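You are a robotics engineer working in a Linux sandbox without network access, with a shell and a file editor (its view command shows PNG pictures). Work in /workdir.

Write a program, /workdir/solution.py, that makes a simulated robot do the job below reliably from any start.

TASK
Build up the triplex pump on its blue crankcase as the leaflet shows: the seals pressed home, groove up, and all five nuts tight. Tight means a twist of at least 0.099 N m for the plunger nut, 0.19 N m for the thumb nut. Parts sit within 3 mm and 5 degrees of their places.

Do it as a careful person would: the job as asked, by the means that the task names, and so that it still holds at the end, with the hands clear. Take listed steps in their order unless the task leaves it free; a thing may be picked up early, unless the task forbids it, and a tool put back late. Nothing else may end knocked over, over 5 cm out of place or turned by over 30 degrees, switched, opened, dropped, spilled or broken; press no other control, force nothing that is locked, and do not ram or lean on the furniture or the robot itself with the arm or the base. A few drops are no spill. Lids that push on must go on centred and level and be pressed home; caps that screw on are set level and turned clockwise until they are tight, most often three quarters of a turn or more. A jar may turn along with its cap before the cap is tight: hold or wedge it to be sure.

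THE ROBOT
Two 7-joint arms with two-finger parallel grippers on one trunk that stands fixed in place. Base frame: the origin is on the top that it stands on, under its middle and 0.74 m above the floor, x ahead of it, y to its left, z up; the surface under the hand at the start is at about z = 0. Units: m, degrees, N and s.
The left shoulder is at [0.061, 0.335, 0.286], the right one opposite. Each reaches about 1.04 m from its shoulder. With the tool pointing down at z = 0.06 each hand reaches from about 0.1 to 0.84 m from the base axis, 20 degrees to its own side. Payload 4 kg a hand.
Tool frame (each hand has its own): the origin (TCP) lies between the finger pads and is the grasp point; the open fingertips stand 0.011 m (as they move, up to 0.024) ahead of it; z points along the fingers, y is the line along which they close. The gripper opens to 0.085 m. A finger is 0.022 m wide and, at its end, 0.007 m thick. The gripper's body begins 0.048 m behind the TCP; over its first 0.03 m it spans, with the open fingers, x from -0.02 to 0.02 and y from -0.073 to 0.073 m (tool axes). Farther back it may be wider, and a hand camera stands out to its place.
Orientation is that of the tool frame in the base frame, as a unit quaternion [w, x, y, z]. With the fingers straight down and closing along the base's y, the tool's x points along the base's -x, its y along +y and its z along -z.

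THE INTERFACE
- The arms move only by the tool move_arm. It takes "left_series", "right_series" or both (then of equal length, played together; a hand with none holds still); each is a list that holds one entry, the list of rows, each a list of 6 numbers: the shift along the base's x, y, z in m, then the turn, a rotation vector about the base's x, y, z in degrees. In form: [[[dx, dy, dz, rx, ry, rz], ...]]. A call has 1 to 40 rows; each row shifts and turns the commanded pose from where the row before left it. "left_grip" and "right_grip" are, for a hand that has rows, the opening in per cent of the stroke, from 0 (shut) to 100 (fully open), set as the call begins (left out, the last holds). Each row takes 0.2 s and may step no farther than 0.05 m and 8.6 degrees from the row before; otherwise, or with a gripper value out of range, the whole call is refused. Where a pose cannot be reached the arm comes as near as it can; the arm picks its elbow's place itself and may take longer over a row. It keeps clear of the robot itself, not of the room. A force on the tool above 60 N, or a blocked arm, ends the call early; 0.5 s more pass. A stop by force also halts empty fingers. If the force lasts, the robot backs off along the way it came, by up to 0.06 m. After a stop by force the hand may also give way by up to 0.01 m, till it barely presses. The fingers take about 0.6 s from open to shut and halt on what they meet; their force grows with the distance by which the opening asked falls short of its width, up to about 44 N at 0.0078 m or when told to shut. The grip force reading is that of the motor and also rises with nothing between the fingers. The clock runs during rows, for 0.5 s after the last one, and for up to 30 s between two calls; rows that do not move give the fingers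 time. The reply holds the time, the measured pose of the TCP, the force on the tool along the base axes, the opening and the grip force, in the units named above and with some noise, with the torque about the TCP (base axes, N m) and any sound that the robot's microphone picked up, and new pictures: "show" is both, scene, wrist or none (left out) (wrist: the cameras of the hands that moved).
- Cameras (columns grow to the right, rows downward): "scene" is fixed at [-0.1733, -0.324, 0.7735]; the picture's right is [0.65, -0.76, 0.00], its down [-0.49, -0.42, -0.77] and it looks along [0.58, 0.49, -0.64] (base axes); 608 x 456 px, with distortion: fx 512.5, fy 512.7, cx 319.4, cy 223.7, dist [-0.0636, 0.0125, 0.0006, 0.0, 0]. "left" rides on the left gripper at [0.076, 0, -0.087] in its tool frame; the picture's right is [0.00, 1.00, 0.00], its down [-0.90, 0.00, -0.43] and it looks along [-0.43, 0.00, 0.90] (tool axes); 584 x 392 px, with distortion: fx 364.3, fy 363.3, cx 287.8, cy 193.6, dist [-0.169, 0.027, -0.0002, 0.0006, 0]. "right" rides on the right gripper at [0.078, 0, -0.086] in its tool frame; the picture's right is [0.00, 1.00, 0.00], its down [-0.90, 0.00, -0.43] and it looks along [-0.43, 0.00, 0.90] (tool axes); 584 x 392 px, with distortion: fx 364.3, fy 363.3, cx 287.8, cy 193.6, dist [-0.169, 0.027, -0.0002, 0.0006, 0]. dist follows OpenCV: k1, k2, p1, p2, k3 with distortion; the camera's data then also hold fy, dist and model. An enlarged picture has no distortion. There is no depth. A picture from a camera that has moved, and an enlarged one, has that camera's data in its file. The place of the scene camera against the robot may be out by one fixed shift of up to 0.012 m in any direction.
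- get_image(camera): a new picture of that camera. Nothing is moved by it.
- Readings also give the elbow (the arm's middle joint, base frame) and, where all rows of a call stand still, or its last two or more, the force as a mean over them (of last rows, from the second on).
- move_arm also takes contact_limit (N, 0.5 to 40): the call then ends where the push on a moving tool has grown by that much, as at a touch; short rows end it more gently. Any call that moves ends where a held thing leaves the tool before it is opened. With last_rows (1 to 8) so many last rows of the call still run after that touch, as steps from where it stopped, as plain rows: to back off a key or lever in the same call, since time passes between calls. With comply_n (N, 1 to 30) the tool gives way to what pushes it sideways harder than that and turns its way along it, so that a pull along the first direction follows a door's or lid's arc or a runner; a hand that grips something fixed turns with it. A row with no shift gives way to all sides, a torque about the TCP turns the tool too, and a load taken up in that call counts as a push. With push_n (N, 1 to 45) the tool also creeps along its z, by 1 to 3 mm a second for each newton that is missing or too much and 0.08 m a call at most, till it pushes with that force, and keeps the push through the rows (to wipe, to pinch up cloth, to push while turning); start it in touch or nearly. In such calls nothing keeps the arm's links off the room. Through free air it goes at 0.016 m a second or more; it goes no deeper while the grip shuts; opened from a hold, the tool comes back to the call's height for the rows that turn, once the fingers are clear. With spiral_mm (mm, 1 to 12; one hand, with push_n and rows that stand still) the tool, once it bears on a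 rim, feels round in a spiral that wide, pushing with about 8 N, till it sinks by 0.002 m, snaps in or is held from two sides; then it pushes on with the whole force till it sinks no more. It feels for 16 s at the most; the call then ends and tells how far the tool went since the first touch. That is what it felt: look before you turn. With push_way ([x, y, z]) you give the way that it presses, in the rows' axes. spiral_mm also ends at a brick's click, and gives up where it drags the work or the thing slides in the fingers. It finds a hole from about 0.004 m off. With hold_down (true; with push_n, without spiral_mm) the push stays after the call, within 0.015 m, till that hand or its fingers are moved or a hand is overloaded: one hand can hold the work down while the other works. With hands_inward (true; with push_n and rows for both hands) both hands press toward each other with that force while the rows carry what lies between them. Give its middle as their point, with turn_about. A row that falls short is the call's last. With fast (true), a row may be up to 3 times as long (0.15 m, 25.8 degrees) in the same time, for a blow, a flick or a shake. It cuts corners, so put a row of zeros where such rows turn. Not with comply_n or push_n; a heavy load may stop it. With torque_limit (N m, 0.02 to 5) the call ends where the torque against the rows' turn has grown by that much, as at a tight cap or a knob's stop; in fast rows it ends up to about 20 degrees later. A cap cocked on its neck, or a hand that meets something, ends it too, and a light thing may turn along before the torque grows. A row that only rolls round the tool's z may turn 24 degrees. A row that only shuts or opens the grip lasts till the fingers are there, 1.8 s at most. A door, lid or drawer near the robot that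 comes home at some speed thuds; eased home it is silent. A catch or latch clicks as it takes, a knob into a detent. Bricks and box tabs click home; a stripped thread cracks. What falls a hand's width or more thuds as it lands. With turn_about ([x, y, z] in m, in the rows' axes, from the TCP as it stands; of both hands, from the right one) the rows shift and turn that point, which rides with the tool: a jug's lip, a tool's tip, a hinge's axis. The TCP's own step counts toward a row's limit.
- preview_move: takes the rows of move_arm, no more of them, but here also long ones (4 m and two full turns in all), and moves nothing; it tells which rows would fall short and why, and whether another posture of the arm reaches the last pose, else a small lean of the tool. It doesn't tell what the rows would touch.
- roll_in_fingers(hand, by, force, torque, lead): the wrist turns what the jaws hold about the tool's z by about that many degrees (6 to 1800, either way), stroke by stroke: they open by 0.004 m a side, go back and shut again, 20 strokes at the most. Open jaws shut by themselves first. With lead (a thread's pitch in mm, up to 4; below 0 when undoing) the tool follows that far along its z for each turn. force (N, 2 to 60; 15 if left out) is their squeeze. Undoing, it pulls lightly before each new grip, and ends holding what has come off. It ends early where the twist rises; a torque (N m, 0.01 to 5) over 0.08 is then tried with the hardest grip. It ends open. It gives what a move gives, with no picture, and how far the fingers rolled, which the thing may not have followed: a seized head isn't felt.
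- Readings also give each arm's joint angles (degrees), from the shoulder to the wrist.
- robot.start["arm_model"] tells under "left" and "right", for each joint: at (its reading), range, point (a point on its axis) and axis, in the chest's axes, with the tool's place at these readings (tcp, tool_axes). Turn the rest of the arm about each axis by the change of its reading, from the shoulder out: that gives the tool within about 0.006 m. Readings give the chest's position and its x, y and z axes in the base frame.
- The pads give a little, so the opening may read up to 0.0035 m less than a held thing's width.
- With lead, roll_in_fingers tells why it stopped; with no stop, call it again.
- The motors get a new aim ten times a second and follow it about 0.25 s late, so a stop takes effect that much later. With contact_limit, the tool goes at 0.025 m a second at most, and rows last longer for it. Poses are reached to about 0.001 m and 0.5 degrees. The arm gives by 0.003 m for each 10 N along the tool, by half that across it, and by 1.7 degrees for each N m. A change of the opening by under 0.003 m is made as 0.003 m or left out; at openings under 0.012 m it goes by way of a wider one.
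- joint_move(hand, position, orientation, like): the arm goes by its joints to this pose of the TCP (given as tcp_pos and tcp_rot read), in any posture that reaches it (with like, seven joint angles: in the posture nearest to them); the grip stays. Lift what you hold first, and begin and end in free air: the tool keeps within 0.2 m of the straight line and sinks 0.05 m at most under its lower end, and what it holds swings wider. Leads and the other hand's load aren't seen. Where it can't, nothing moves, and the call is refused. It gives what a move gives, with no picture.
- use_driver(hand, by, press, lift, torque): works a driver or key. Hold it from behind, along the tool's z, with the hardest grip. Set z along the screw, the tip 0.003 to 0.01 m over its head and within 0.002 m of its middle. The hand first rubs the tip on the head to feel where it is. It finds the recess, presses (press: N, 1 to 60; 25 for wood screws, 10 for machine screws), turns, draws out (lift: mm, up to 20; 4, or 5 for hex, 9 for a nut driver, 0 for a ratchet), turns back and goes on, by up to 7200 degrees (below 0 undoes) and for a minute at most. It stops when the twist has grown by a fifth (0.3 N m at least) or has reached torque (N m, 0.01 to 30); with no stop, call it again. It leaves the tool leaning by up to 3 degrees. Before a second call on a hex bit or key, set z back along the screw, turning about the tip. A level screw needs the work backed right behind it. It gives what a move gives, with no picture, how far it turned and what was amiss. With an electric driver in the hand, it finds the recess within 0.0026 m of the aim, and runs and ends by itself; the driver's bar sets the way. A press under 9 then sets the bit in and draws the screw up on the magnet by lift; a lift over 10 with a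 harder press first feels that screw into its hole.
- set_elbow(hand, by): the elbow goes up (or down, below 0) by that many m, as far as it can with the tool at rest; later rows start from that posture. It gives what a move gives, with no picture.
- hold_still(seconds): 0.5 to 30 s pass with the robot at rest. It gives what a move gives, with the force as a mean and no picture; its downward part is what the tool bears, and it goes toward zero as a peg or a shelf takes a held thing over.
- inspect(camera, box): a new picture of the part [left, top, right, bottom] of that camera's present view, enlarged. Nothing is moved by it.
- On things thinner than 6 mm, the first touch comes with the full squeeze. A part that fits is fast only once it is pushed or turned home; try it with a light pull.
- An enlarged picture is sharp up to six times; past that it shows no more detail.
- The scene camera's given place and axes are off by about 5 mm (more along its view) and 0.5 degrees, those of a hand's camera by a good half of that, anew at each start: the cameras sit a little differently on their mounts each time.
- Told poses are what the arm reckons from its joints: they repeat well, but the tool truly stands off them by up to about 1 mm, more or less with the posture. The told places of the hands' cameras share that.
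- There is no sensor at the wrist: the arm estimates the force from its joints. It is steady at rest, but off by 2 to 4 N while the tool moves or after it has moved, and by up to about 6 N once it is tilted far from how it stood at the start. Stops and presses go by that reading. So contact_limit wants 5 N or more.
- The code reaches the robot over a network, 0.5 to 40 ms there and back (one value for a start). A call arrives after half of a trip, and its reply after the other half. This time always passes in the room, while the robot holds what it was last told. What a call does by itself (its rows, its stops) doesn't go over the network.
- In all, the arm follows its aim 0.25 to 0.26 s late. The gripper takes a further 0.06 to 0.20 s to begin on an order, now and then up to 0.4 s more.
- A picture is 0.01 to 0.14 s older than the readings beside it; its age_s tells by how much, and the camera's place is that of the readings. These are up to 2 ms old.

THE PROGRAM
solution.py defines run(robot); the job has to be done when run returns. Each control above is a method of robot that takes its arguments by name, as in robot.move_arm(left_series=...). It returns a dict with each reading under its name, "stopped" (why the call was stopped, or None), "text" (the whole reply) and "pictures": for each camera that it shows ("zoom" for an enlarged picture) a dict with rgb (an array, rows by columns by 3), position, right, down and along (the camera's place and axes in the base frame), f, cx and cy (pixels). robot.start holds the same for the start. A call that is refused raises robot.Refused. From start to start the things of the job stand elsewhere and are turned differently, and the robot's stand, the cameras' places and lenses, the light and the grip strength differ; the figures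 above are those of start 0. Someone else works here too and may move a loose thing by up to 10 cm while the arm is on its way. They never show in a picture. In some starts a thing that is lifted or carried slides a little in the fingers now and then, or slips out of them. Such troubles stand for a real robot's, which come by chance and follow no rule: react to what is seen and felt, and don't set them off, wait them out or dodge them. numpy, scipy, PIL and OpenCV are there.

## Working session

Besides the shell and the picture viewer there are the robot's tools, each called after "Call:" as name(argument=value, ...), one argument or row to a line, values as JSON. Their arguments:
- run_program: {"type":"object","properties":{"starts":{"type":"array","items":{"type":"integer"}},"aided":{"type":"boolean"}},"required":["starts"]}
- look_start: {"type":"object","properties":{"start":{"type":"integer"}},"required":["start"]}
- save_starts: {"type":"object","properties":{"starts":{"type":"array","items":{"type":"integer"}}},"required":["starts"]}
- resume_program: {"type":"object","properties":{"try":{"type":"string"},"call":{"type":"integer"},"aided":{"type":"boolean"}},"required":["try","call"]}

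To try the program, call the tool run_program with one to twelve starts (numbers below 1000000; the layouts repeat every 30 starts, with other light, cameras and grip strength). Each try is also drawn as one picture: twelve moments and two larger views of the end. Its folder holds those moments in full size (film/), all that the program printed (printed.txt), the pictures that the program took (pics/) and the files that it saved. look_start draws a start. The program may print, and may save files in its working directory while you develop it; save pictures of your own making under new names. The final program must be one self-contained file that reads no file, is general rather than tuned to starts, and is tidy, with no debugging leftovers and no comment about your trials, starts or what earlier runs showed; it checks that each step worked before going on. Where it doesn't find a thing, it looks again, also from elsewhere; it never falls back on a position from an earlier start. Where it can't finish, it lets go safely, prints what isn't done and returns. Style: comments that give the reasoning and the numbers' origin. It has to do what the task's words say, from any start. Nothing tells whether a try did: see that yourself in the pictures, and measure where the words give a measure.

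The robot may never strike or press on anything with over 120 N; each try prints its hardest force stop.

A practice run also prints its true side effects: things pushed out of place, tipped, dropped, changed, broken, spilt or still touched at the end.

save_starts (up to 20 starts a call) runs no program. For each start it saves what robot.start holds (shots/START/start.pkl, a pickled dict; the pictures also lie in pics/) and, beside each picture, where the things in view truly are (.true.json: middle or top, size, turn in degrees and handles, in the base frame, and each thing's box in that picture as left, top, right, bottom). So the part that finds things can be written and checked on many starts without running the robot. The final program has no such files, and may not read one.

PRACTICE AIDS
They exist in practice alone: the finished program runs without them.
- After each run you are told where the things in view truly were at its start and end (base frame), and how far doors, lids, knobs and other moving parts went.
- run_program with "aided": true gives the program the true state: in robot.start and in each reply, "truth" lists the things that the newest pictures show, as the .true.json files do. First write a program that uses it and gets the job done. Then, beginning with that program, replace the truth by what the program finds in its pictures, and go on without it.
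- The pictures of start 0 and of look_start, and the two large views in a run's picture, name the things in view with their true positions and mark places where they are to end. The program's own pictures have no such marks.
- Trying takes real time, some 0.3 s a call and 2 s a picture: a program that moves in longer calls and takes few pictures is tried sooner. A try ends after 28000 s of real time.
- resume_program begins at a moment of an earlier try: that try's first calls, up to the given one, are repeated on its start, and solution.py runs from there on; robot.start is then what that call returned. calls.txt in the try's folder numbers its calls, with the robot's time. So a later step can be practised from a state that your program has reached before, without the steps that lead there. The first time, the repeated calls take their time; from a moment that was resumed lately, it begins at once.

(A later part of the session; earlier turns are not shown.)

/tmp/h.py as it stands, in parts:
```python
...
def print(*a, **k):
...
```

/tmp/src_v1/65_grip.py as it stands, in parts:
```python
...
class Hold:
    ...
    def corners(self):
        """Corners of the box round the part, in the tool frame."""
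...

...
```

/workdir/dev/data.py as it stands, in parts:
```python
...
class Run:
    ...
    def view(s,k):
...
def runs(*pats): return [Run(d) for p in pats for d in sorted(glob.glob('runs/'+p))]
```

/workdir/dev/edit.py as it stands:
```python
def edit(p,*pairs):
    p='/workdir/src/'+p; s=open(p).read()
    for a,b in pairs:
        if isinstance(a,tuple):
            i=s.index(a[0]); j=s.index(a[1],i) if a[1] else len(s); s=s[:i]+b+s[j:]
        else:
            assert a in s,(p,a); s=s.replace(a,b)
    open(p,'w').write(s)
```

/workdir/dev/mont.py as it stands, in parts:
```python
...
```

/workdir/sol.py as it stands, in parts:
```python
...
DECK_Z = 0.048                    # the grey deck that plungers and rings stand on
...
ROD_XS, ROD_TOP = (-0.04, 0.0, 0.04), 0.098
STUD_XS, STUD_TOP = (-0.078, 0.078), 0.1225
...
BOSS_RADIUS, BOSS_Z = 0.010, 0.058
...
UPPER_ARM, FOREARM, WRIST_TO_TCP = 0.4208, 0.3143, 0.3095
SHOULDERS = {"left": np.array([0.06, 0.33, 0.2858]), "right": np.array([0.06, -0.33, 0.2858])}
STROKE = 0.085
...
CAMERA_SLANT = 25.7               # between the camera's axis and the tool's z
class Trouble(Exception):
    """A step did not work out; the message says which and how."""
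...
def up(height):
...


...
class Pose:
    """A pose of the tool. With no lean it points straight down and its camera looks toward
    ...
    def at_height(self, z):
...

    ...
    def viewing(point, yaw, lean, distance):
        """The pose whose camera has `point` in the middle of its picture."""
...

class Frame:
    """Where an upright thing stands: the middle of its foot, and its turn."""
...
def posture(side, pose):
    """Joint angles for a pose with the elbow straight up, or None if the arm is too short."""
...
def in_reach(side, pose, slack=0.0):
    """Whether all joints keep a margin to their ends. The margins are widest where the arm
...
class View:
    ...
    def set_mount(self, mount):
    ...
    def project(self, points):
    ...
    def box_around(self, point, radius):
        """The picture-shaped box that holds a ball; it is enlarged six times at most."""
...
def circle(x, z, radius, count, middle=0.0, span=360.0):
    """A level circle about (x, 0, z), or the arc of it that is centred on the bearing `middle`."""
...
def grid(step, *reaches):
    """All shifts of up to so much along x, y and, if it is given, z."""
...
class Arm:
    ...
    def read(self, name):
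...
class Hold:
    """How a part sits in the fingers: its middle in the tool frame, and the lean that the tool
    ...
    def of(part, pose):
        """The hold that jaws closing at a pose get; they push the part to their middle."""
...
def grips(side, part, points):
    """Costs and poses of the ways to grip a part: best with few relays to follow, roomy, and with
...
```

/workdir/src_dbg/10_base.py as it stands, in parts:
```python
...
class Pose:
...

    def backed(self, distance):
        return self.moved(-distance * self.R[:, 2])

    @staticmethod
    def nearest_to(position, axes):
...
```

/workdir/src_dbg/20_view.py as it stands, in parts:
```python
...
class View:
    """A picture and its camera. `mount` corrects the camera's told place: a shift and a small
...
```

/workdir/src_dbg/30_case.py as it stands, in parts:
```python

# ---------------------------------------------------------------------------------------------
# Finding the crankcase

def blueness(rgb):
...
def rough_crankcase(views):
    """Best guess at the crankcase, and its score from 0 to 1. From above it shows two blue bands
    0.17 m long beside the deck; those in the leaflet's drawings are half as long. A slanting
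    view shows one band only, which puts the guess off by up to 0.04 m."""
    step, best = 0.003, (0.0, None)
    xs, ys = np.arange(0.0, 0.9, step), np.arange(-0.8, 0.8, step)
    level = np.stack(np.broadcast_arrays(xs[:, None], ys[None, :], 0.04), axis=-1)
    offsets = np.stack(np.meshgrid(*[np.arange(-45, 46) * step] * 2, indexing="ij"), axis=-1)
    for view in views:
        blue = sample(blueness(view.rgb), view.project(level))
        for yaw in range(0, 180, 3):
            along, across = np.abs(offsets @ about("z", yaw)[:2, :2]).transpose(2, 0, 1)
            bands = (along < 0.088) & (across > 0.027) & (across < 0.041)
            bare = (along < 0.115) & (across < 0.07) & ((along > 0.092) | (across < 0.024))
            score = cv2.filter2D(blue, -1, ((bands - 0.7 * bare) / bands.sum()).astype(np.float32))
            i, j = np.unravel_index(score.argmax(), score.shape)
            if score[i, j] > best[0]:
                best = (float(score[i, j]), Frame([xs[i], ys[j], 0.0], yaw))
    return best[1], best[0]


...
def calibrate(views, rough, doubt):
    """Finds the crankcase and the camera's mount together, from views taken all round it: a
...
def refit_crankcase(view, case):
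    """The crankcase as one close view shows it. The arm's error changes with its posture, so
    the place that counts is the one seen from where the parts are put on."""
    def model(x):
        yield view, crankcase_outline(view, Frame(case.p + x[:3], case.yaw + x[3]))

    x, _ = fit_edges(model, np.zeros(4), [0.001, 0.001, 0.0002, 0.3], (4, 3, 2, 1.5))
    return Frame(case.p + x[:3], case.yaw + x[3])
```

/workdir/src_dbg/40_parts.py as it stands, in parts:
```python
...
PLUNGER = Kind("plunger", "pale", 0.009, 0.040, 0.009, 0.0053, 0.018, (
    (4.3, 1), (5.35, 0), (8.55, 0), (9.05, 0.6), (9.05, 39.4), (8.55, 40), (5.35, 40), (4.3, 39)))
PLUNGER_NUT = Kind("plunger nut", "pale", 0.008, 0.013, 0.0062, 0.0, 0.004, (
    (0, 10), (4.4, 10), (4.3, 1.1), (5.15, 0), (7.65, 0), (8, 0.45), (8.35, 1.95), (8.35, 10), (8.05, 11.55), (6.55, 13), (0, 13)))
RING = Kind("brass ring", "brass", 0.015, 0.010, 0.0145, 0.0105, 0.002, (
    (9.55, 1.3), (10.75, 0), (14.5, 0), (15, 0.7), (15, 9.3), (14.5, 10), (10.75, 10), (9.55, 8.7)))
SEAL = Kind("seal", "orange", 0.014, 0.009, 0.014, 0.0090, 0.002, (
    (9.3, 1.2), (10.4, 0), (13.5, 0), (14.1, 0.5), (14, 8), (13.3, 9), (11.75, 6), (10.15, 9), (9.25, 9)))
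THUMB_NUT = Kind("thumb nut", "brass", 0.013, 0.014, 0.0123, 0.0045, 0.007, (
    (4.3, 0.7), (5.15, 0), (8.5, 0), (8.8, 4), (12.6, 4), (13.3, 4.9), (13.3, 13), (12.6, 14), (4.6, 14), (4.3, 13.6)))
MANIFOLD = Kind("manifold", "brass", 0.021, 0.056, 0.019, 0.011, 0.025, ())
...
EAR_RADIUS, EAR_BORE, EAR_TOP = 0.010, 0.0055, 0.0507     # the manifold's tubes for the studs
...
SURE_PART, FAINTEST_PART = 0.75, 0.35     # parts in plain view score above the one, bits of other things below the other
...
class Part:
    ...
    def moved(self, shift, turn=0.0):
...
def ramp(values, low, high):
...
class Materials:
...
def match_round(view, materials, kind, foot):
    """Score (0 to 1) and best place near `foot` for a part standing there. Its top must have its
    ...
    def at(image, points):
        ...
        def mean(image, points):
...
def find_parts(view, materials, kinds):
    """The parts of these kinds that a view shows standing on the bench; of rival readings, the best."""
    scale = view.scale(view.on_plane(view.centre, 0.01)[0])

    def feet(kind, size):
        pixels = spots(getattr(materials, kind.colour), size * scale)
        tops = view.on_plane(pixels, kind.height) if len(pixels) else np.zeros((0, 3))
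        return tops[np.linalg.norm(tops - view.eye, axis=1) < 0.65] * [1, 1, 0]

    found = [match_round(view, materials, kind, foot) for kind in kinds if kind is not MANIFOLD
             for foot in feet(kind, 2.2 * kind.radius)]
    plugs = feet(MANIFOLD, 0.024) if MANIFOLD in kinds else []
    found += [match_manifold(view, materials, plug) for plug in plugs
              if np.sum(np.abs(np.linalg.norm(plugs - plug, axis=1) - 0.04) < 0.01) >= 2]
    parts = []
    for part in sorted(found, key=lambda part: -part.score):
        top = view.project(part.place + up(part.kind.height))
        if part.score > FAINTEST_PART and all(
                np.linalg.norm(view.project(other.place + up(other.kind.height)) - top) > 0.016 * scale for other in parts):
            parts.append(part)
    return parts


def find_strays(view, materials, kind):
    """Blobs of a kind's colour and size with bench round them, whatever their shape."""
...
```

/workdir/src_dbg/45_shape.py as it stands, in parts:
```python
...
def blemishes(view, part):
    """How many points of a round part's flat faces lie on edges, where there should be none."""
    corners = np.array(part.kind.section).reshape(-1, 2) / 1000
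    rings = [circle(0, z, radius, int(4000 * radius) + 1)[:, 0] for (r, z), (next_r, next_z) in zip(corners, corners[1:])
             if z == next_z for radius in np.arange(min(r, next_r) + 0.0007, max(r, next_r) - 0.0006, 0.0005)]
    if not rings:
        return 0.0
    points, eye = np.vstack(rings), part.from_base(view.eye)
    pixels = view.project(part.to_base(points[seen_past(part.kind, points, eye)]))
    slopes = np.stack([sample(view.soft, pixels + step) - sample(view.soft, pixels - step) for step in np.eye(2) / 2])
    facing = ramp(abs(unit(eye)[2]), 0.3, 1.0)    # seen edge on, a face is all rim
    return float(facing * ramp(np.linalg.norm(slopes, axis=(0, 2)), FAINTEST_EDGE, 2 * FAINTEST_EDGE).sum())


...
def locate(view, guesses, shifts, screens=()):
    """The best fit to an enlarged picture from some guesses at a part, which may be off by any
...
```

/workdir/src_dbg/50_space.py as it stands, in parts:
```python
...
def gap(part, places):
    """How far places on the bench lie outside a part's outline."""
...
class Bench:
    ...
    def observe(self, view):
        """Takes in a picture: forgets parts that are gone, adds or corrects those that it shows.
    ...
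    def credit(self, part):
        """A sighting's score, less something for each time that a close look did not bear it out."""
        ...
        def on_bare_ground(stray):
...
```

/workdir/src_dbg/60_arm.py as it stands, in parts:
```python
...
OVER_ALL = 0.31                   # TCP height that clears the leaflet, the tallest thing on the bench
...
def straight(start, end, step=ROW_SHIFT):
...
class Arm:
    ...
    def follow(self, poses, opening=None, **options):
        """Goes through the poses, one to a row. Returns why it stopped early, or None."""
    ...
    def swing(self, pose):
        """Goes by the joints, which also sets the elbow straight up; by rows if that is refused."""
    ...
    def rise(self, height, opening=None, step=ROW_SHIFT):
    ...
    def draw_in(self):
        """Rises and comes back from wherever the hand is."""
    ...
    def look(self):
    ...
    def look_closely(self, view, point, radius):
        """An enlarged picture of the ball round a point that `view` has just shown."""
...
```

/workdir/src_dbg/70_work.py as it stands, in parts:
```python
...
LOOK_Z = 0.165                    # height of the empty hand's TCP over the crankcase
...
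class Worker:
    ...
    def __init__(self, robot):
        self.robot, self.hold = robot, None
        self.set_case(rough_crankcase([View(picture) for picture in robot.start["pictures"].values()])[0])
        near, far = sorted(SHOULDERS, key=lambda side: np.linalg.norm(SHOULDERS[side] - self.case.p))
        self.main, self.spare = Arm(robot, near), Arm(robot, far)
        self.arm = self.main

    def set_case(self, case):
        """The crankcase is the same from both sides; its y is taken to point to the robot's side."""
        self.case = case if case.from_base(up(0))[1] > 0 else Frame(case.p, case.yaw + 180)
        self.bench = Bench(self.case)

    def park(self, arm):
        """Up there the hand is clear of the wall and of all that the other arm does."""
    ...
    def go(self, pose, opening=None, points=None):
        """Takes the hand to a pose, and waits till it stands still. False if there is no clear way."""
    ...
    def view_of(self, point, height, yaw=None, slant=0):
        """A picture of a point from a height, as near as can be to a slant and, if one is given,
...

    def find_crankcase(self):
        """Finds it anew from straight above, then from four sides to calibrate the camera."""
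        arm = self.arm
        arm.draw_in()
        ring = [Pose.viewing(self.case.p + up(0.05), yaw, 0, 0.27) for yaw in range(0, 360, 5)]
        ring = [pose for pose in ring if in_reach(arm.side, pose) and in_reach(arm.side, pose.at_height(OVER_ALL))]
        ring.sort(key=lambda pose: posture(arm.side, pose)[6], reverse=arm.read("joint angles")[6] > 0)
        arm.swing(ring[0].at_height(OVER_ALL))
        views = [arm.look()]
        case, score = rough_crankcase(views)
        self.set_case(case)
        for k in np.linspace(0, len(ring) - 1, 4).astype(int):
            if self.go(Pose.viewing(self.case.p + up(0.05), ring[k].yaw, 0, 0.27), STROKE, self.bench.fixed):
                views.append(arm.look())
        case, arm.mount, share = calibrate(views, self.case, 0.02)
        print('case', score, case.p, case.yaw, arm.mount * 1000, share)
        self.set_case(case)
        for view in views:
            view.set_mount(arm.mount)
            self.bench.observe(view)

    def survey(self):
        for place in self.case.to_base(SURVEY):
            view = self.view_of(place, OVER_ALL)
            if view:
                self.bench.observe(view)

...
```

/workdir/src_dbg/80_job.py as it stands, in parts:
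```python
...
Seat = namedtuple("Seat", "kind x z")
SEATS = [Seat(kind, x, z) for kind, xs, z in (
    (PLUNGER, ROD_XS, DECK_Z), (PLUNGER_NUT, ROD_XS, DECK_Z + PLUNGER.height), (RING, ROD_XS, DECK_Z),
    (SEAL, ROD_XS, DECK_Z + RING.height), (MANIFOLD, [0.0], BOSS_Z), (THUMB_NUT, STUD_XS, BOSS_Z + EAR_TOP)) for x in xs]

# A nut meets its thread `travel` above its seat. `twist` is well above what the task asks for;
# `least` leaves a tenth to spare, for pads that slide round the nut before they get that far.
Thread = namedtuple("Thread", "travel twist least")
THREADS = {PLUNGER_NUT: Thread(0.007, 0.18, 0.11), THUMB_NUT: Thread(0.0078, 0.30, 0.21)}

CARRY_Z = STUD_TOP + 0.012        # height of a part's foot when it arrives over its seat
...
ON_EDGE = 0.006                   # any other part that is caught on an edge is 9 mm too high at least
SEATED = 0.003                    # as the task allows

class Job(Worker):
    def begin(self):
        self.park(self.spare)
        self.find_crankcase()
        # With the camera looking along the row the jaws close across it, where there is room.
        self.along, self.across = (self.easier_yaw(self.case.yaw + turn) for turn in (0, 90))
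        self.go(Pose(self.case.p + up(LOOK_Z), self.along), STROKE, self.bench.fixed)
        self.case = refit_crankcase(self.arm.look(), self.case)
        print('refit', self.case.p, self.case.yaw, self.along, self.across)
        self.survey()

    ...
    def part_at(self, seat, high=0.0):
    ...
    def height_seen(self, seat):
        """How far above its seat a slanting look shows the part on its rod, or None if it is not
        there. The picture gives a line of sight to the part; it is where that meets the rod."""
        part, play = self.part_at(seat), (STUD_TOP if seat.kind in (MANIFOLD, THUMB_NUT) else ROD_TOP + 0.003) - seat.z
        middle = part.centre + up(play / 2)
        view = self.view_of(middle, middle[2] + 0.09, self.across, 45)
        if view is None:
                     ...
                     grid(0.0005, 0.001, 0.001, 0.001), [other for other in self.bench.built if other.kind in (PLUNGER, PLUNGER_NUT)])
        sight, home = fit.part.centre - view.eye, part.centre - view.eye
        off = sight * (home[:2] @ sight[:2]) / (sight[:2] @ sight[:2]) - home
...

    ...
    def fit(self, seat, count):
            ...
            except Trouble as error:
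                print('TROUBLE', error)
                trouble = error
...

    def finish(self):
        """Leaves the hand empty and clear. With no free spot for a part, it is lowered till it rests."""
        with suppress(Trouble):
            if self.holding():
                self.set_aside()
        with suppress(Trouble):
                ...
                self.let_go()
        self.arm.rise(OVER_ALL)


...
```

```bash
cd /workdir && cat > dev/e.py <<'E'
from edit import edit
import re
# drop the development prints
for f in ('45_shape.py','70_work.py','80_job.py'):
    p='/workdir/src/'+f;L=open(p).read().split('\n')
    open(p,'w').write('\n'.join(l for l in L if not re.match(r"\s*print\('(?!TROUBLE)",l)))
edit('80_job.py',("print('TROUBLE', error)",'print(f"Setback: {error}.")'))
E
cd dev && python3 e.py && cd .. && ./build.sh && grep -n "print(" sol.py; awk 'length>120{print FILENAME":"FNR": "length": "$0}' src/*.py
```

```text
1619:                print(f"Setback: {error}.")
1643:        print("The pump is built.")
1645:        print(f"Stopped: {trouble}. Not fitted: {', '.join(seat.kind.name for seat in to_do)}.")
src/40_parts.py:14: 131:     (0, 10), (4.4, 10), (4.3, 1.1), (5.15, 0), (7.65, 0), (8, 0.45), (8.35, 1.95), (8.35, 10), (8.05, 11.55), (6.55, 13), (0, 13)))
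src/40_parts.py:27: 121: SURE_PART, FAINTEST_PART = 0.75, 0.35     # parts in plain view score above the one, bits of other things below the other
src/40_parts.py:106: 121:         score *= ramp(free, 0.7, 0.95) * ramp(light.mean(axis=1) - at(materials.light, around).mean(axis=1), -0.5, -0.15)
src/40_parts.py:123: 121:             score *= mean(materials.pale, ears).min(axis=1) * ramp(mean(materials.bench, beyond).mean(axis=1), 0.05, 0.4)
src/40_parts.py:155: 124:                 np.linalg.norm(view.project(other.place + up(other.kind.height)) - top) > 0.016 * scale for other in parts):
src/45_shape.py:37: 121:     rings = [circle(0, z, radius, int(4000 * radius) + 1)[:, 0] for (r, z), (next_r, next_z) in zip(corners, corners[1:])
src/50_space.py:76: 121:         points = [circle(0, z, kind.radius, 16)[:, 0] for z in np.linspace(0, kind.height, 2 + int(kind.height / 0.015))]
src/50_space.py:132: 125:         return part.score - 0.25 * sum(wrong.kind is part.kind and gap(wrong, part.place) < 0.005 for wrong in self.mistakes)
src/50_space.py:151: 135:         found = [stray for stray in find_strays(view, materials, kind) if self.credit(stray) > FAINTEST_PART and on_bare_ground(stray)]
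src/60_arm.py:126: 135:         if upright is not None and self.read("elbow")[2] < SHOULDERS[self.side][2] + UPPER_ARM * np.cos(np.radians(upright[1])) - 0.04:
src/60_arm.py:145: 121:         return bool(self.follow(straight(self.pose, above) + [above] + straight(above, pose, step), contact_limit=force))
src/60_arm.py:167: 125:         return View(self.robot.inspect(camera=self.side, box=view.box_around(point, radius))["pictures"]["zoom"], self.mount)
src/70_work.py:90: 127:                     options.append((abs(lean + CAMERA_SLANT - slant) + detour + max(0, 10 - posture(arm.side, pose)[1]), pose))
src/70_work.py:190: 123:             if room > 0.002 and part.tip == guess.tip and Hold.of(part, pose).relays() <= Hold.of(guess, planned).relays():
src/70_work.py:223: 125:         room = cKDTree(points[points[:, 2] < 0.15, :2]).query(places[:, :2])[0] - (0.09 if kind is MANIFOLD else kind.radius)
src/70_work.py:239: 126:                     relays = min((Hold.of(part, grip).relays() for _, grip in grips(self.main.side, part, points)), default=9)
src/80_job.py:10: 121:     (SEAL, ROD_XS, DECK_Z + RING.height), (MANIFOLD, [0.0], BOSS_Z), (THUMB_NUT, STUD_XS, BOSS_Z + EAR_TOP)) for x in xs]
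src/80_job.py:37: 122:         return min((yaw, yaw + 180), key=lambda way: abs(posture(self.main.side, Pose(self.case.p + up(LOOK_Z), way))[6]))
src/80_job.py:60: 134:                      grid(0.0005, 0.001, 0.001, 0.001), [other for other in self.bench.built if other.kind in (PLUNGER, PLUNGER_NUT)])
```

```bash
cd /workdir && grep -h "^case" runs/01[5-9]*/debug.txt runs/02*/debug.txt | awk '{print $2, $NF}' | sort -n | awk '{printf "%.2f/%.2f ",$1,$2}'; echo; ls shots | tr '\n' ' '; cat > dev/t44.py <<'E'
from data import *
for d in sorted(glob.glob('shots/*'),key=lambda d:int(d[6:])):
    st=pickle.load(open(d+'/start.pkl','rb'))
    out=[]
    for c,p in st['pictures'].items():
        case,s=rough_crankcase([View(p)]); out.append(f"{c[0]}{s:.2f}")
    case,s=rough_crankcase([View(p) for p in st['pictures'].values()])
    tr=[t for f in glob.glob(d+'/pics/*.true.json') for t in (lambda j:j if isinstance(j,list) else j.get('things',[]))(json.load(open(f))) if 'crankcase' in t['name']]
    print(d[6:],*out,case.p[:2],round(1000*np.hypot(*(case.p[:2]-tr[0]['centre'][:2]))) if tr else None,end=' | ')
E
python3 dev/t44.py
```

```text
0.51/0.85 0.54/0.81 0.55/0.81 0.55/0.74 0.56/0.81 0.56/0.81 0.59/0.82 0.60/0.77 0.60/0.82 0.61/0.78 0.61/0.82 0.61/0.77 0.62/0.75 0.64/0.83 0.64/0.84 0.64/0.80 0.65/0.83 0.65/0.84 0.65/0.83 0.66/0.84 0.66/0.83 0.67/0.86 0.67/0.82 0.68/0.85 0.68/0.83 0.69/0.78 0.69/0.75 0.70/0.87 0.70/0.79 0.71/0.86 0.71/0.87 0.72/0.81 0.72/0.84 0.73/0.85 0.73/0.84 0.74/0.82 0.75/0.75 0.77/0.80 0.78/0.82 0.82/0.83 
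0 1 10 11 12 13 14 15 16 17 18 19 2 20 21 22 23 24 25 26 27 28 29 3 4 5 6 7 8 9 0 s0.43 r0.79 l0.56 [0.357 0.166] None | 1 s0.41 r0.69 l0.70 [0.36  0.265] None | 2 s0.47 r0.78 l0.38 [0.312 0.265] None | 3 s0.46 r0.78 l0.55 [0.36  0.214] None | 4 s0.41 r0.34 l0.60 [ 0.42  -0.263] None | 5 s0.42 r0.47 l0.74 [0.36  0.169] None | 6 s0.32 r0.82 l0.86 [0.36  0.169] None | 7 s0.53 r0.78 l0.80 [0.363 0.169] None | 8 s0.45 r0.62 l0.30 [ 0.42  -0.188] None | 9 s0.44 r0.69 l0.26 [0.36  0.163] None | 10 s0.64 r0.79 l0.65 [0.357 0.217] None | 11 s0.43 r0.77 l0.67 [0.363 0.166] None | 12 s0.43 r0.47 l0.39 [ 0.417 -0.197] None | 13 s0.42 r0.74 l0.70 [0.36 0.22] None | 14 s0.37 r0.78 l0.75 [0.357 0.157] None | 15 s0.39 r0.79 l0.36 [0.357 0.166] None | 16 s0.39 r0.55 l0.27 [ 0.36  -0.197] None | 17 s0.40 r0.47 l0.43 [ 0.426 -0.197] None | 18 s0.45 r0.77 l0.45 [0.312 0.217] None | 19 s0.51 r0.44 l0.24 [0.36  0.226] None | 20 s0.63 r0.50 l0.62 [ 0.486 -0.257] None | 21 s0.76 r0.47 l0.45 [0.363 0.172] None | 22 s0.42 r0.26 l0.19 [ 0.438 -0.197] None | 23 s0.61 r0.87 l0.57 [0.357 0.169] None | 24 s0.38 r0.41 l0.30 [ 0.423 -0.197] None | 25 s0.58 r0.71 l0.28 [ 0.348 -0.116] None | 26 s0.41 r0.76 l0.55 [0.36  0.217] None | 27 s0.48 r0.55 l0.43 [ 0.417 -0.185] None | 28 s0.61 r0.46 l0.63 [ 0.42  -0.188] None | 29 s0.41 r0.56 l0.28 [ 0.42  -0.194] None | 
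```

```bash
cd /workdir && cat dev/t34.py; python3 dev/t34.py '01[5-9]*' '02*' 2>&1 | cut -c1-220 | tail -30
```

```text
# slip-outs: when, where
from data import *
for d in sorted(sum((glob.glob('runs/'+p) for p in sys.argv[1:]),[])):
    try:r=Run(d)
    except Exception: continue
    picks=0;tg=0
    for i,(n,a,o) in enumerate(r.log):
        if n!='move_arm':continue
        s='left' if 'left_series' in a else 'right'
        if a.get(s+'_grip')==0: picks+=1;tg=o['t'];ig=i;pg=np.array(o[s+'_tcp_pos'])
        if 'left the tool' in (o['stopped'] or ''):
            p=np.array(o[s+'_tcp_pos'])
            print(d[5:],f"#{i} (grip #{ig}) dt {o['t']-tg:.1f} z {p[2]:.3f} moved {np.hypot(*(p-pg)[:2]):.3f} case {r.case.from_base(p)[:2].round(3)} row {o['stopped'][15:18]}of {len(a[s+'_series'][0])} {o.get('heard')}")
    print(d[5:],'picks',picks)
020_start10 picks 25
020_start11 picks 20
020_start13 picks 19
020_start14 picks 21
020_start16 picks 21
020_start22 picks 7
020_start24 picks 19
020_start25 picks 20
020_start27 picks 24
020_start28 picks 19
020_start9 picks 21
021_start15 picks 21
021_start18 picks 24
021_start19 picks 18
021_start21 picks 18
021_start22 picks 20
021_start23 #178 (grip #176) dt 2.6 z 0.140 moved 0.037 case [-0.015 -0.076] row 6 (of 14 thud
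021_start23 #208 (grip #205) dt 3.7 z 0.065 moved 0.001 case [ 0.043 -0.135] row 1 (of 17 None
021_start23 picks 21
021_start26 #120 (grip #118) dt 3.0 z 0.131 moved 0.120 case [-0.095  0.154] row 7 (of 13 thud
021_start26 #401 (grip #400) dt 1.1 z 0.071 moved 0.001 case [0.209 0.029] row 3 (of 3 None
021_start26 picks 25
021_start29 picks 19
021_start34 #339 (grip #337) dt 1.5 z 0.070 moved 0.000 case [0.337 0.198] row 1 (of 12 None
021_start34 #435 (grip #434) dt 1.4 z 0.068 moved 0.000 case [ 0.255 -0.139] row 3 (of 3 None
021_start34 #462 (grip #459) dt 6.8 z 0.040 moved 0.035 case [ 0.284 -0.156] row 3 (of 3 None
021_start34 picks 29
021_start38 picks 17
021_start44 picks 20
021_start57 picks 21
```

Call:
save_starts(
  starts=[1000,1001,1002,1003,1004,1005,1006,1007,1008,1009,1010,1011,1012,1013,1014,1015,1016,1017,1018,1019],
)

```text
shots/1000: start.pkl, pics/000_scene.true.json, pics/000_right.true.json, pics/000_left.true.json
shots/1001: start.pkl, pics/000_scene.true.json, pics/000_right.true.json, pics/000_left.true.json
shots/1002: start.pkl, pics/000_scene.true.json, pics/000_right.true.json, pics/000_left.true.json
shots/1003: start.pkl, pics/000_scene.true.json, pics/000_right.true.json, pics/000_left.true.json
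shots/1004: start.pkl, pics/000_scene.true.json, pics/000_right.true.json, pics/000_left.true.json
shots/1005: start.pkl, pics/000_scene.true.json, pics/000_right.true.json, pics/000_left.true.json
shots/1006: start.pkl, pics/000_scene.true.json, pics/000_right.true.json, pics/000_left.true.json
shots/1007: start.pkl, pics/000_scene.true.json, pics/000_right.true.json, pics/000_left.true.json
shots/1008: start.pkl, pics/000_scene.true.json, pics/000_right.true.json, pics/000_left.true.json
shots/1009: start.pkl, pics/000_scene.true.json, pics/000_right.true.json, pics/000_left.true.json
shots/1010: start.pkl, pics/000_scene.true.json, pics/000_right.true.json, pics/000_left.true.json
shots/1011: start.pkl, pics/000_scene.true.json, pics/000_right.true.json, pics/000_left.true.json
shots/1012: start.pkl, pics/000_scene.true.json, pics/000_right.true.json, pics/000_left.true.json
shots/1013: start.pkl, pics/000_scene.true.json, pics/000_right.true.json, pics/000_left.true.json
shots/1014: start.pkl, pics/000_scene.true.json, pics/000_right.true.json, pics/000_left.true.json
shots/1015: start.pkl, pics/000_scene.true.json, pics/000_right.true.json, pics/000_left.true.json
shots/1016: start.pkl, pics/000_scene.true.json, pics/000_right.true.json, pics/000_left.true.json
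shots/1017: start.pkl, pics/000_scene.true.json, pics/000_right.true.json, pics/000_left.true.json
shots/1018: start.pkl, pics/000_scene.true.json, pics/000_right.true.json, pics/000_left.true.json
shots/1019: start.pkl, pics/000_scene.true.json, pics/000_right.true.json, pics/000_left.true.json
```

```bash
cd /workdir && python3 dev/t34.py '01[5-9]*' '02*' 2>&1 | grep -v picks | cut -c1-120; cat > dev/t44.py <<'E'
from data import *
for d in sorted(glob.glob('shots/1???')):
    st=pickle.load(open(d+'/start.pkl','rb'))
    case,s=rough_crankcase([View(p) for p in st['pictures'].values()])
    old,_=rough_crankcase([View(p) for p in pickle.load(open(f'shots/{int(d[6:])%30}/start.pkl','rb'))['pictures'].values()])
    print(d[6:],f'{s:.2f}',round(1000*np.hypot(*(case.p-old.p)[:2])),end=' | ')
E
python3 dev/t44.py
```

```text
015_start16 #353 (grip #339) dt 30.7 z 0.093 moved 0.437 case [ 0.04 -0.  ] row 1 (of 1 None
015_start16 #369 (grip #361) dt 14.2 z 0.094 moved 0.001 case [0.04  0.001] row 1 (of 1 None
015_start8 #205 (grip #201) dt 5.0 z 0.041 moved 0.059 case [-0.092  0.209] row 1 (of 21 None
018_start4 #360 (grip #359) dt 1.2 z 0.070 moved 0.000 case [0.329 0.03 ] row 3 (of 3 None
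018_start4 #385 (grip #384) dt 1.3 z 0.068 moved 0.000 case [-0.199 -0.085] row 3 (of 3 None
019_start24 #91 (grip #90) dt 1.2 z 0.065 moved 0.001 case [-0.269  0.213] row 3 (of 3 None
020_start10 #362 (grip #360) dt 2.4 z 0.190 moved 0.000 case [0.228 0.036] row 4 (of 21 thud
021_start23 #178 (grip #176) dt 2.6 z 0.140 moved 0.037 case [-0.015 -0.076] row 6 (of 14 thud
021_start23 #208 (grip #205) dt 3.7 z 0.065 moved 0.001 case [ 0.043 -0.135] row 1 (of 17 None
021_start26 #120 (grip #118) dt 3.0 z 0.131 moved 0.120 case [-0.095  0.154] row 7 (of 13 thud
021_start26 #401 (grip #400) dt 1.1 z 0.071 moved 0.001 case [0.209 0.029] row 3 (of 3 None
021_start34 #339 (grip #337) dt 1.5 z 0.070 moved 0.000 case [0.337 0.198] row 1 (of 12 None
021_start34 #435 (grip #434) dt 1.4 z 0.068 moved 0.000 case [ 0.255 -0.139] row 3 (of 3 None
021_start34 #462 (grip #459) dt 6.8 z 0.040 moved 0.035 case [ 0.284 -0.156] row 3 (of 3 None
1000 0.78 3 | 1001 0.78 7 | 1002 0.62 13 | 1003 0.71 7 | 1004 0.80 9 | 1005 0.76 4 | 1006 0.51 7 | 1007 0.41 4 | 1008 0.80 7 | 1009 0.81 12 | 1010 0.63 6 | 1011 0.72 3 | 1012 0.51 20 | 1013 0.75 7 | 1014 0.57 9 | 1015 0.75 6 | 1016 0.82 4 | 1017 0.51 9 | 1018 0.46 17 | 1019 0.45 3 | 
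```

```bash
cd /workdir && cat > dev/t45.py <<'E'
from data import *
for r in runs('021*'):
    out=[]
    for k in range(11):
        v=r.view(k)
        if v.zoom: continue
        case,s=rough_crankcase([v])
        d=np.hypot(*(case.p-r.case.p)[:2]) if case else 9
        out.append(f"{s:.2f}"+('' if d<.05 else '!'))
    print(r.d[5:],*out)
E
python3 dev/t45.py
```

```text
021_start15 0.50 0.51 0.36 0.66 0.44 0.60 0.36 0.36 0.34 0.00! 0.62
021_start18 0.73 0.67 0.53 0.73 0.62 0.75 0.27 0.35! 0.54 0.00! 0.53
021_start19 0.67 0.62 0.48 0.69 0.59 0.73 0.23! 0.33! 0.42 0.00! 0.70
021_start21 0.74 0.62 0.80 0.58 0.73 0.79 0.54 0.38! 0.55 0.02! 0.57
021_start22 0.58 0.52 0.65 0.38 0.54 0.54 0.05! 0.04! 0.48 0.03! 0.09!
021_start23 0.82 0.76 0.59 0.80 0.62 0.79 0.28! 0.35 0.57 0.02! 0.55
021_start26 0.63 0.55 0.42 0.66 0.51 0.68 0.19! 0.30 0.40 0.00! 0.66
021_start29 0.62 0.55 0.71 0.46 0.63 0.62 0.08! 0.02! 0.52 0.07! 0.12!
021_start34 0.65 0.59 0.71 0.45 0.64 0.64 0.47 0.43 0.46 0.05! 0.11!
021_start38 0.55 0.51 0.66 0.39 0.54 0.56 0.06! 0.02 0.44 0.02! 0.08!
021_start44 0.65 0.56 0.75 0.44 0.65 0.74 0.24! 0.33! 0.50 0.00! 0.49
021_start57 0.67 0.61 0.73 0.47 0.65 0.65 0.05! 0.04! 0.53 0.03! 0.10!
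```

```bash
cd /workdir && cat > dev/e.py <<'E'
from edit import edit
edit('30_case.py',("\n# ------","\n\n# ------"),
 ("    step, best = 0.003, (0.0, None)\n","    step, best = 0.003, (None, -np.inf)\n"),
 ("""            if score[i, j] > best[0]:
                best = (float(score[i, j]), Frame([xs[i], ys[j], 0.0], yaw))
    return best[1], best[0]
""","""            if score[i, j] > best[1]:
                best = Frame([xs[i], ys[j], 0.0], yaw), float(score[i, j])
    return best
"""),
 ('''"""The crankcase as one close view shows it. The arm's error changes with its posture, so
    the place that counts is the one seen from where the parts are put on."""''',
  '''"""The crankcase as one close view shows it. The arm's error changes with its posture, so a
    part is best put on, and later checked, against the crankcase as seen from that very pose."""'''))
edit('40_parts.py',
 ("(8.35, 1.95), (8.35, 10), (8.05, 11.55), (6.55, 13), (0, 13)))","(8.35, 1.95), (8.35, 10),\n    (8.05, 11.55), (6.55, 13), (0, 13)))"),
 ("SURE_PART, FAINTEST_PART = 0.75, 0.35     # parts in plain view score above the one, bits of other things below the other",
  "SURE_PART = 0.75                  # parts in plain view score above this\nFAINTEST_PART = 0.35              # and bits of other things below this"),
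 ("        score *= ramp(free, 0.7, 0.95) * ramp(light.mean(axis=1) - at(materials.light, around).mean(axis=1), -0.5, -0.15)\n",
  "        score *= ramp(free, 0.7, 0.95)\n        score *= ramp(light.mean(axis=1) - at(materials.light, around).mean(axis=1), -0.5, -0.15)\n"),
 ("            score *= mean(materials.pale, ears).min(axis=1) * ramp(mean(materials.bench, beyond).mean(axis=1), 0.05, 0.4)\n",
  "            score *= mean(materials.pale, ears).min(axis=1)\n            score *= ramp(mean(materials.bench, beyond).mean(axis=1), 0.05, 0.4)\n"),
 ("""    found = [match_round(""","""    def top(part):
        return view.project(part.place + up(part.kind.height))

    found = [match_round("""),
 (("        top = view.project(part.place + up(part.kind.height))\n        if part.score","            parts.append(part)"),
  "        if part.score > FAINTEST_PART and all(np.linalg.norm(top(other) - top(part)) > 0.016 * scale for other in parts):\n"))
edit('40_parts.py',("        if part.score > FAINTEST_PART and all(np.linalg.norm(top(other) - top(part)) > 0.016 * scale for other in parts):\n",
 "        apart = all(np.linalg.norm(top(other) - top(part)) > 0.016 * scale for other in parts)\n        if part.score > FAINTEST_PART and apart:\n"))
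edit('45_shape.py',
 (("    rings = [circle(0, z, radius, int(4000 * radius) + 1)","    if not rings"),
  """    faces = [(z, *sorted((r, next_r))) for (r, z), (next_r, next_z) in zip(corners, corners[1:]) if z == next_z]
    rings = [circle(0, z, radius, int(4000 * radius) + 1)[:, 0]
             for z, inner, outer in faces for radius in np.arange(inner + 0.0007, outer - 0.0006, 0.0005)]
"""))
edit('50_space.py',
 ("        points = [circle(0, z, kind.radius, 16)[:, 0] for z in np.linspace(0, kind.height, 2 + int(kind.height / 0.015))]\n",
  "        heights = np.linspace(0, kind.height, 2 + int(kind.height / 0.015))\n        points = [circle(0, z, kind.radius, 16)[:, 0] for z in heights]\n"),
 ("        return part.score - 0.25 * sum(wrong.kind is part.kind and gap(wrong, part.place) < 0.005 for wrong in self.mistakes)\n",
  "        times = sum(wrong.kind is part.kind and gap(wrong, part.place) < 0.005 for wrong in self.mistakes)\n        return part.score - 0.25 * times\n"),
 ("        found = [stray for stray in find_strays(view, materials, kind) if self.credit(stray) > FAINTEST_PART and on_bare_ground(stray)]\n",
  "        found = [stray for stray in find_strays(view, materials, kind)\n                 if self.credit(stray) > FAINTEST_PART and on_bare_ground(stray)]\n"))
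edit('60_arm.py',
 ("""        if upright is not None and self.read("elbow")[2] < SHOULDERS[self.side][2] + UPPER_ARM * np.cos(np.radians(upright[1])) - 0.04:
""","""        height = self.read("elbow")[2] - SHOULDERS[self.side][2]
        if upright is not None and height < UPPER_ARM * np.cos(np.radians(upright[1])) - 0.04:
"""),
 ("        return bool(self.follow(straight(self.pose, above) + [above] + straight(above, pose, step), contact_limit=force))\n",
  "        way = straight(self.pose, above) + [above] + straight(above, pose, step)\n        return bool(self.follow(way, contact_limit=force))\n"),
 ("""        return View(self.robot.inspect(camera=self.side, box=view.box_around(point, radius))["pictures"]["zoom"], self.mount)""",
  """        reply = self.robot.inspect(camera=self.side, box=view.box_around(point, radius))
        return View(reply["pictures"]["zoom"], self.mount)"""))
edit('70_work.py',
 (("        self.robot, self.hold = robot, None\n","    def set_case"),
  """        self.robot, self.hold = robot, None
        self.main, self.spare = Arm(robot, "left"), Arm(robot, "right")
        self.arm, self.case, self.bench = self.main, None, None

"""),
 ("""                    options.append((abs(lean + CAMERA_SLANT - slant) + detour + max(0, 10 - posture(arm.side, pose)[1]), pose))
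""","""                    steepness = max(0, 10 - posture(arm.side, pose)[1])
                    options.append((abs(lean + CAMERA_SLANT - slant) + detour + steepness, pose))
"""),
 (("    def find_crankcase(self):","    def survey"),
  '''    def find_crankcase(self, views):
        """Goes to where the views suggest it is, and finds it anew from straight above, then from
        four sides to calibrate the camera. False if it is not there. From above it scores 0.5 or
        more and the leaflet's drawings about 0.1; a true fit has three quarters of its outline on edges."""
        self.set_case(rough_crankcase(views)[0])
        self.main, self.spare = sorted((self.main, self.spare),
                                       key=lambda arm: np.linalg.norm(SHOULDERS[arm.side] - self.case.p))
        arm = self.arm = self.main
        ring = [Pose.viewing(self.case.p + up(0.05), yaw, 0, 0.27) for yaw in range(0, 360, 5)]
        ring = [pose for pose in ring if in_reach(arm.side, pose) and in_reach(arm.side, pose.at_height(OVER_ALL))]
        if not ring:
            return False
        self.park(self.spare)
        arm.draw_in()
        ring.sort(key=lambda pose: posture(arm.side, pose)[6], reverse=arm.read("joint angles")[6] > 0)
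        arm.swing(ring[0].at_height(OVER_ALL))
        views = [arm.look()]
        case, score = rough_crankcase(views)
        if score < 0.25:
            return False
        self.set_case(case)
        for k in np.linspace(0, len(ring) - 1, 4).astype(int):
            if self.go(Pose.viewing(self.case.p + up(0.05), ring[k].yaw, 0, 0.27), STROKE, self.bench.fixed):
                views.append(arm.look())
        case, mount, share = calibrate(views, self.case, 0.02)
        if share < 0.5:
            return False
        self.set_case(case)
        arm.mount = mount
        for view in views:
            view.set_mount(mount)
            self.bench.observe(view)
        return True

    def look_round(self):
        """Views straight down from high over the bench, where nothing need be known of it."""
        views = []
        for arm in (self.main, self.spare):
            arm.draw_in()
            for toward in ([0.5, 0.0, 0.0], [0.5, SHOULDERS[arm.side][1], 0.0]):
                home = arm.home(toward)
                arm.swing(Pose(home.p, home.yaw, -CAMERA_SLANT))
                views.append(arm.look())
            self.park(arm)
        return views

'''),
 ("""            if room > 0.002 and part.tip == guess.tip and Hold.of(part, pose).relays() <= Hold.of(guess, planned).relays():
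""","""            as_planned = part.tip == guess.tip and Hold.of(part, pose).relays() <= Hold.of(guess, planned).relays()
            if room > 0.002 and as_planned:
"""),
 ("""        room = cKDTree(points[points[:, 2] < 0.15, :2]).query(places[:, :2])[0] - (0.09 if kind is MANIFOLD else kind.radius)
""","""        size = STUD_XS[1] + EAR_RADIUS if kind is MANIFOLD else kind.radius
        room = cKDTree(points[points[:, 2] < 0.15, :2]).query(places[:, :2])[0] - size
"""),
 ("""                    relays = min((Hold.of(part, grip).relays() for _, grip in grips(self.main.side, part, points)), default=9)
""","""                    regrips = grips(self.main.side, part, points)
                    relays = min((Hold.of(part, grip).relays() for _, grip in regrips), default=9)
"""))
edit('80_job.py',
 (("SEATS = [","# A nut meets"),
 """SEATS = [Seat(kind, x, z) for kind, xs, z in (
    (PLUNGER, ROD_XS, DECK_Z),
    (PLUNGER_NUT, ROD_XS, DECK_Z + PLUNGER.height),
    (RING, ROD_XS, DECK_Z),
    (SEAL, ROD_XS, DECK_Z + RING.height),
    (MANIFOLD, [0.0], BOSS_Z),
    (THUMB_NUT, STUD_XS, BOSS_Z + EAR_TOP)) for x in xs]

"""),
 ("SEATED = 0.003                    # as the task allows","SEATED = 0.0035                   # the task allows 3 mm, and pictures show a part about 1 mm too high"),
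 ("""        self.park(self.spare)
        self.find_crankcase()
""","""        views = [View(picture) for picture in self.robot.start["pictures"].values()]
        if not (self.find_crankcase(views) or any(self.find_crankcase(self.look_round()) for _ in range(2))):
            raise Trouble("the crankcase is not found")
"""),
 ("""        return min((yaw, yaw + 180), key=lambda way: abs(posture(self.main.side, Pose(self.case.p + up(LOOK_Z), way))[6]))
""","""        over = self.case.p + up(LOOK_Z)
        return min((yaw, yaw + 180), key=lambda way: abs(posture(self.main.side, Pose(over, way))[6]))
"""),
 (("        part, play = self.part_at(seat), (STUD_TOP","        sight, home ="),
 """        play = (STUD_TOP if seat.kind in (MANIFOLD, THUMB_NUT) else ROD_TOP + 0.003) - seat.z
        middle = self.part_at(seat, play / 2).centre
        view = self.view_of(middle, middle[2] + 0.09, self.across, 45)
        if view is None:
            raise Trouble("there is no way to the crankcase")
        close = self.arm.look_closely(view, middle, 0.1 if seat.kind is MANIFOLD else 0.045)
        part = self.part_at(seat).moved(refit_crankcase(view, self.case).p - self.case.p)
        guesses = [part.moved(up(high)) for high in np.arange(0.0, play + 0.001, 0.002)]
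        screens = [other for other in self.bench.built if other.kind in (PLUNGER, PLUNGER_NUT)]
        fit = locate(close, guesses, grid(0.0005, 0.001, 0.001, 0.001), screens)
"""))
E
cd dev && python3 e.py && cd .. && ./build.sh && awk 'length>120{print FILENAME":"FNR": "length": "$0}' src/*.py; cat > dev/unused.py <<'E'
import ast,re,collections,sys
s=open('sol.py').read();t=ast.parse(s)
names=collections.Counter(n.id for n in ast.walk(t) if isinstance(n,ast.Name) and isinstance(n.ctx,ast.Load))
attrs=collections.Counter(n.attr for n in ast.walk(t) if isinstance(n,ast.Attribute) and isinstance(n.ctx,ast.Load))
for n in ast.walk(t):
    if isinstance(n,(ast.FunctionDef,ast.ClassDef)) and not names[n.name] and not attrs[n.name] and n.name not in('__init__','run'): print('unused def',n.name)
    if isinstance(n,ast.Name) and isinstance(n.ctx,ast.Store) and not names[n.id] and n.id!='_': print('unused name',n.id,n.lineno)
    if isinstance(n,ast.Attribute) and isinstance(n.ctx,ast.Store) and not attrs[n.attr]: print('unused attr',n.attr,n.lineno)
    if isinstance(n,ast.alias) and not names[n.asname or n.name]: print('unused import',n.name)
    if isinstance(n,ast.FunctionDef):
        loads={m.id for m in ast.walk(n) if isinstance(m,ast.Name) and isinstance(m.ctx,ast.Load)}
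        for m in ast.walk(n):
            if isinstance(m,ast.Name) and isinstance(m.ctx,ast.Store) and m.id not in loads and m.id!='_': print('unused local',n.name,m.id)
            if isinstance(m,ast.arg) and m.arg not in loads and m.arg!='self': print('unused arg',n.name,m.arg)
E
python3 dev/unused.py
```

```text
unused def backed
unused name CELL 776
unused name FENCE 777
```

```bash
cd /workdir && cat > dev/e.py <<'E'
from edit import edit
edit('10_base.py',("""    def backed(self, distance):
        return self.moved(-distance * self.R[:, 2])

""",""))
edit('80_job.py',
 (("        views = [View(picture) for picture in self.robot.start","        # With the camera looking along"),
 """        views = [View(picture) for picture in self.robot.start["pictures"].values()]
        for attempt in range(3):
            with suppress(Trouble):
                if self.find_crankcase(self.look_round() if attempt else views):
                    break
        else:
            raise Trouble("the crankcase is not found")
"""),
 ("""        self.arm.rise(OVER_ALL)
""","""        with suppress(Trouble):
            self.arm.rise(OVER_ALL)
"""))
E
cd dev && python3 e.py && cd .. && cat > dev/exp4.py <<'E'

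# ---- development: a wrong first guess at the crankcase
_rough = rough_crankcase; _n = [0]
def rough_crankcase(views):
    case, score = _rough(views); _n[0] += 1
    if _n[0] == 1:
        case = Frame([0.45, -np.sign(case.p[1]) * 0.35, 0], 0) if case.p[0] < 0.35 or case.p[1] < 0 else Frame([0.62, 0.55, 0], 0)
    print('rough', _n[0], case.p.round(3), case.yaw, round(score, 2))
    return case, score
def run(robot):
    job = Job(robot); job.begin()
    print(job.main.side, job.case.p.round(4), round(job.case.yaw, 1), len(job.bench.parts), job.arm.reply['t'])
    job.fit(SEATS[0], 3); print(job.height_seen(SEATS[0])); job.finish()
E
./build.sh dev/exp4.py
```

```text
(no output)
```

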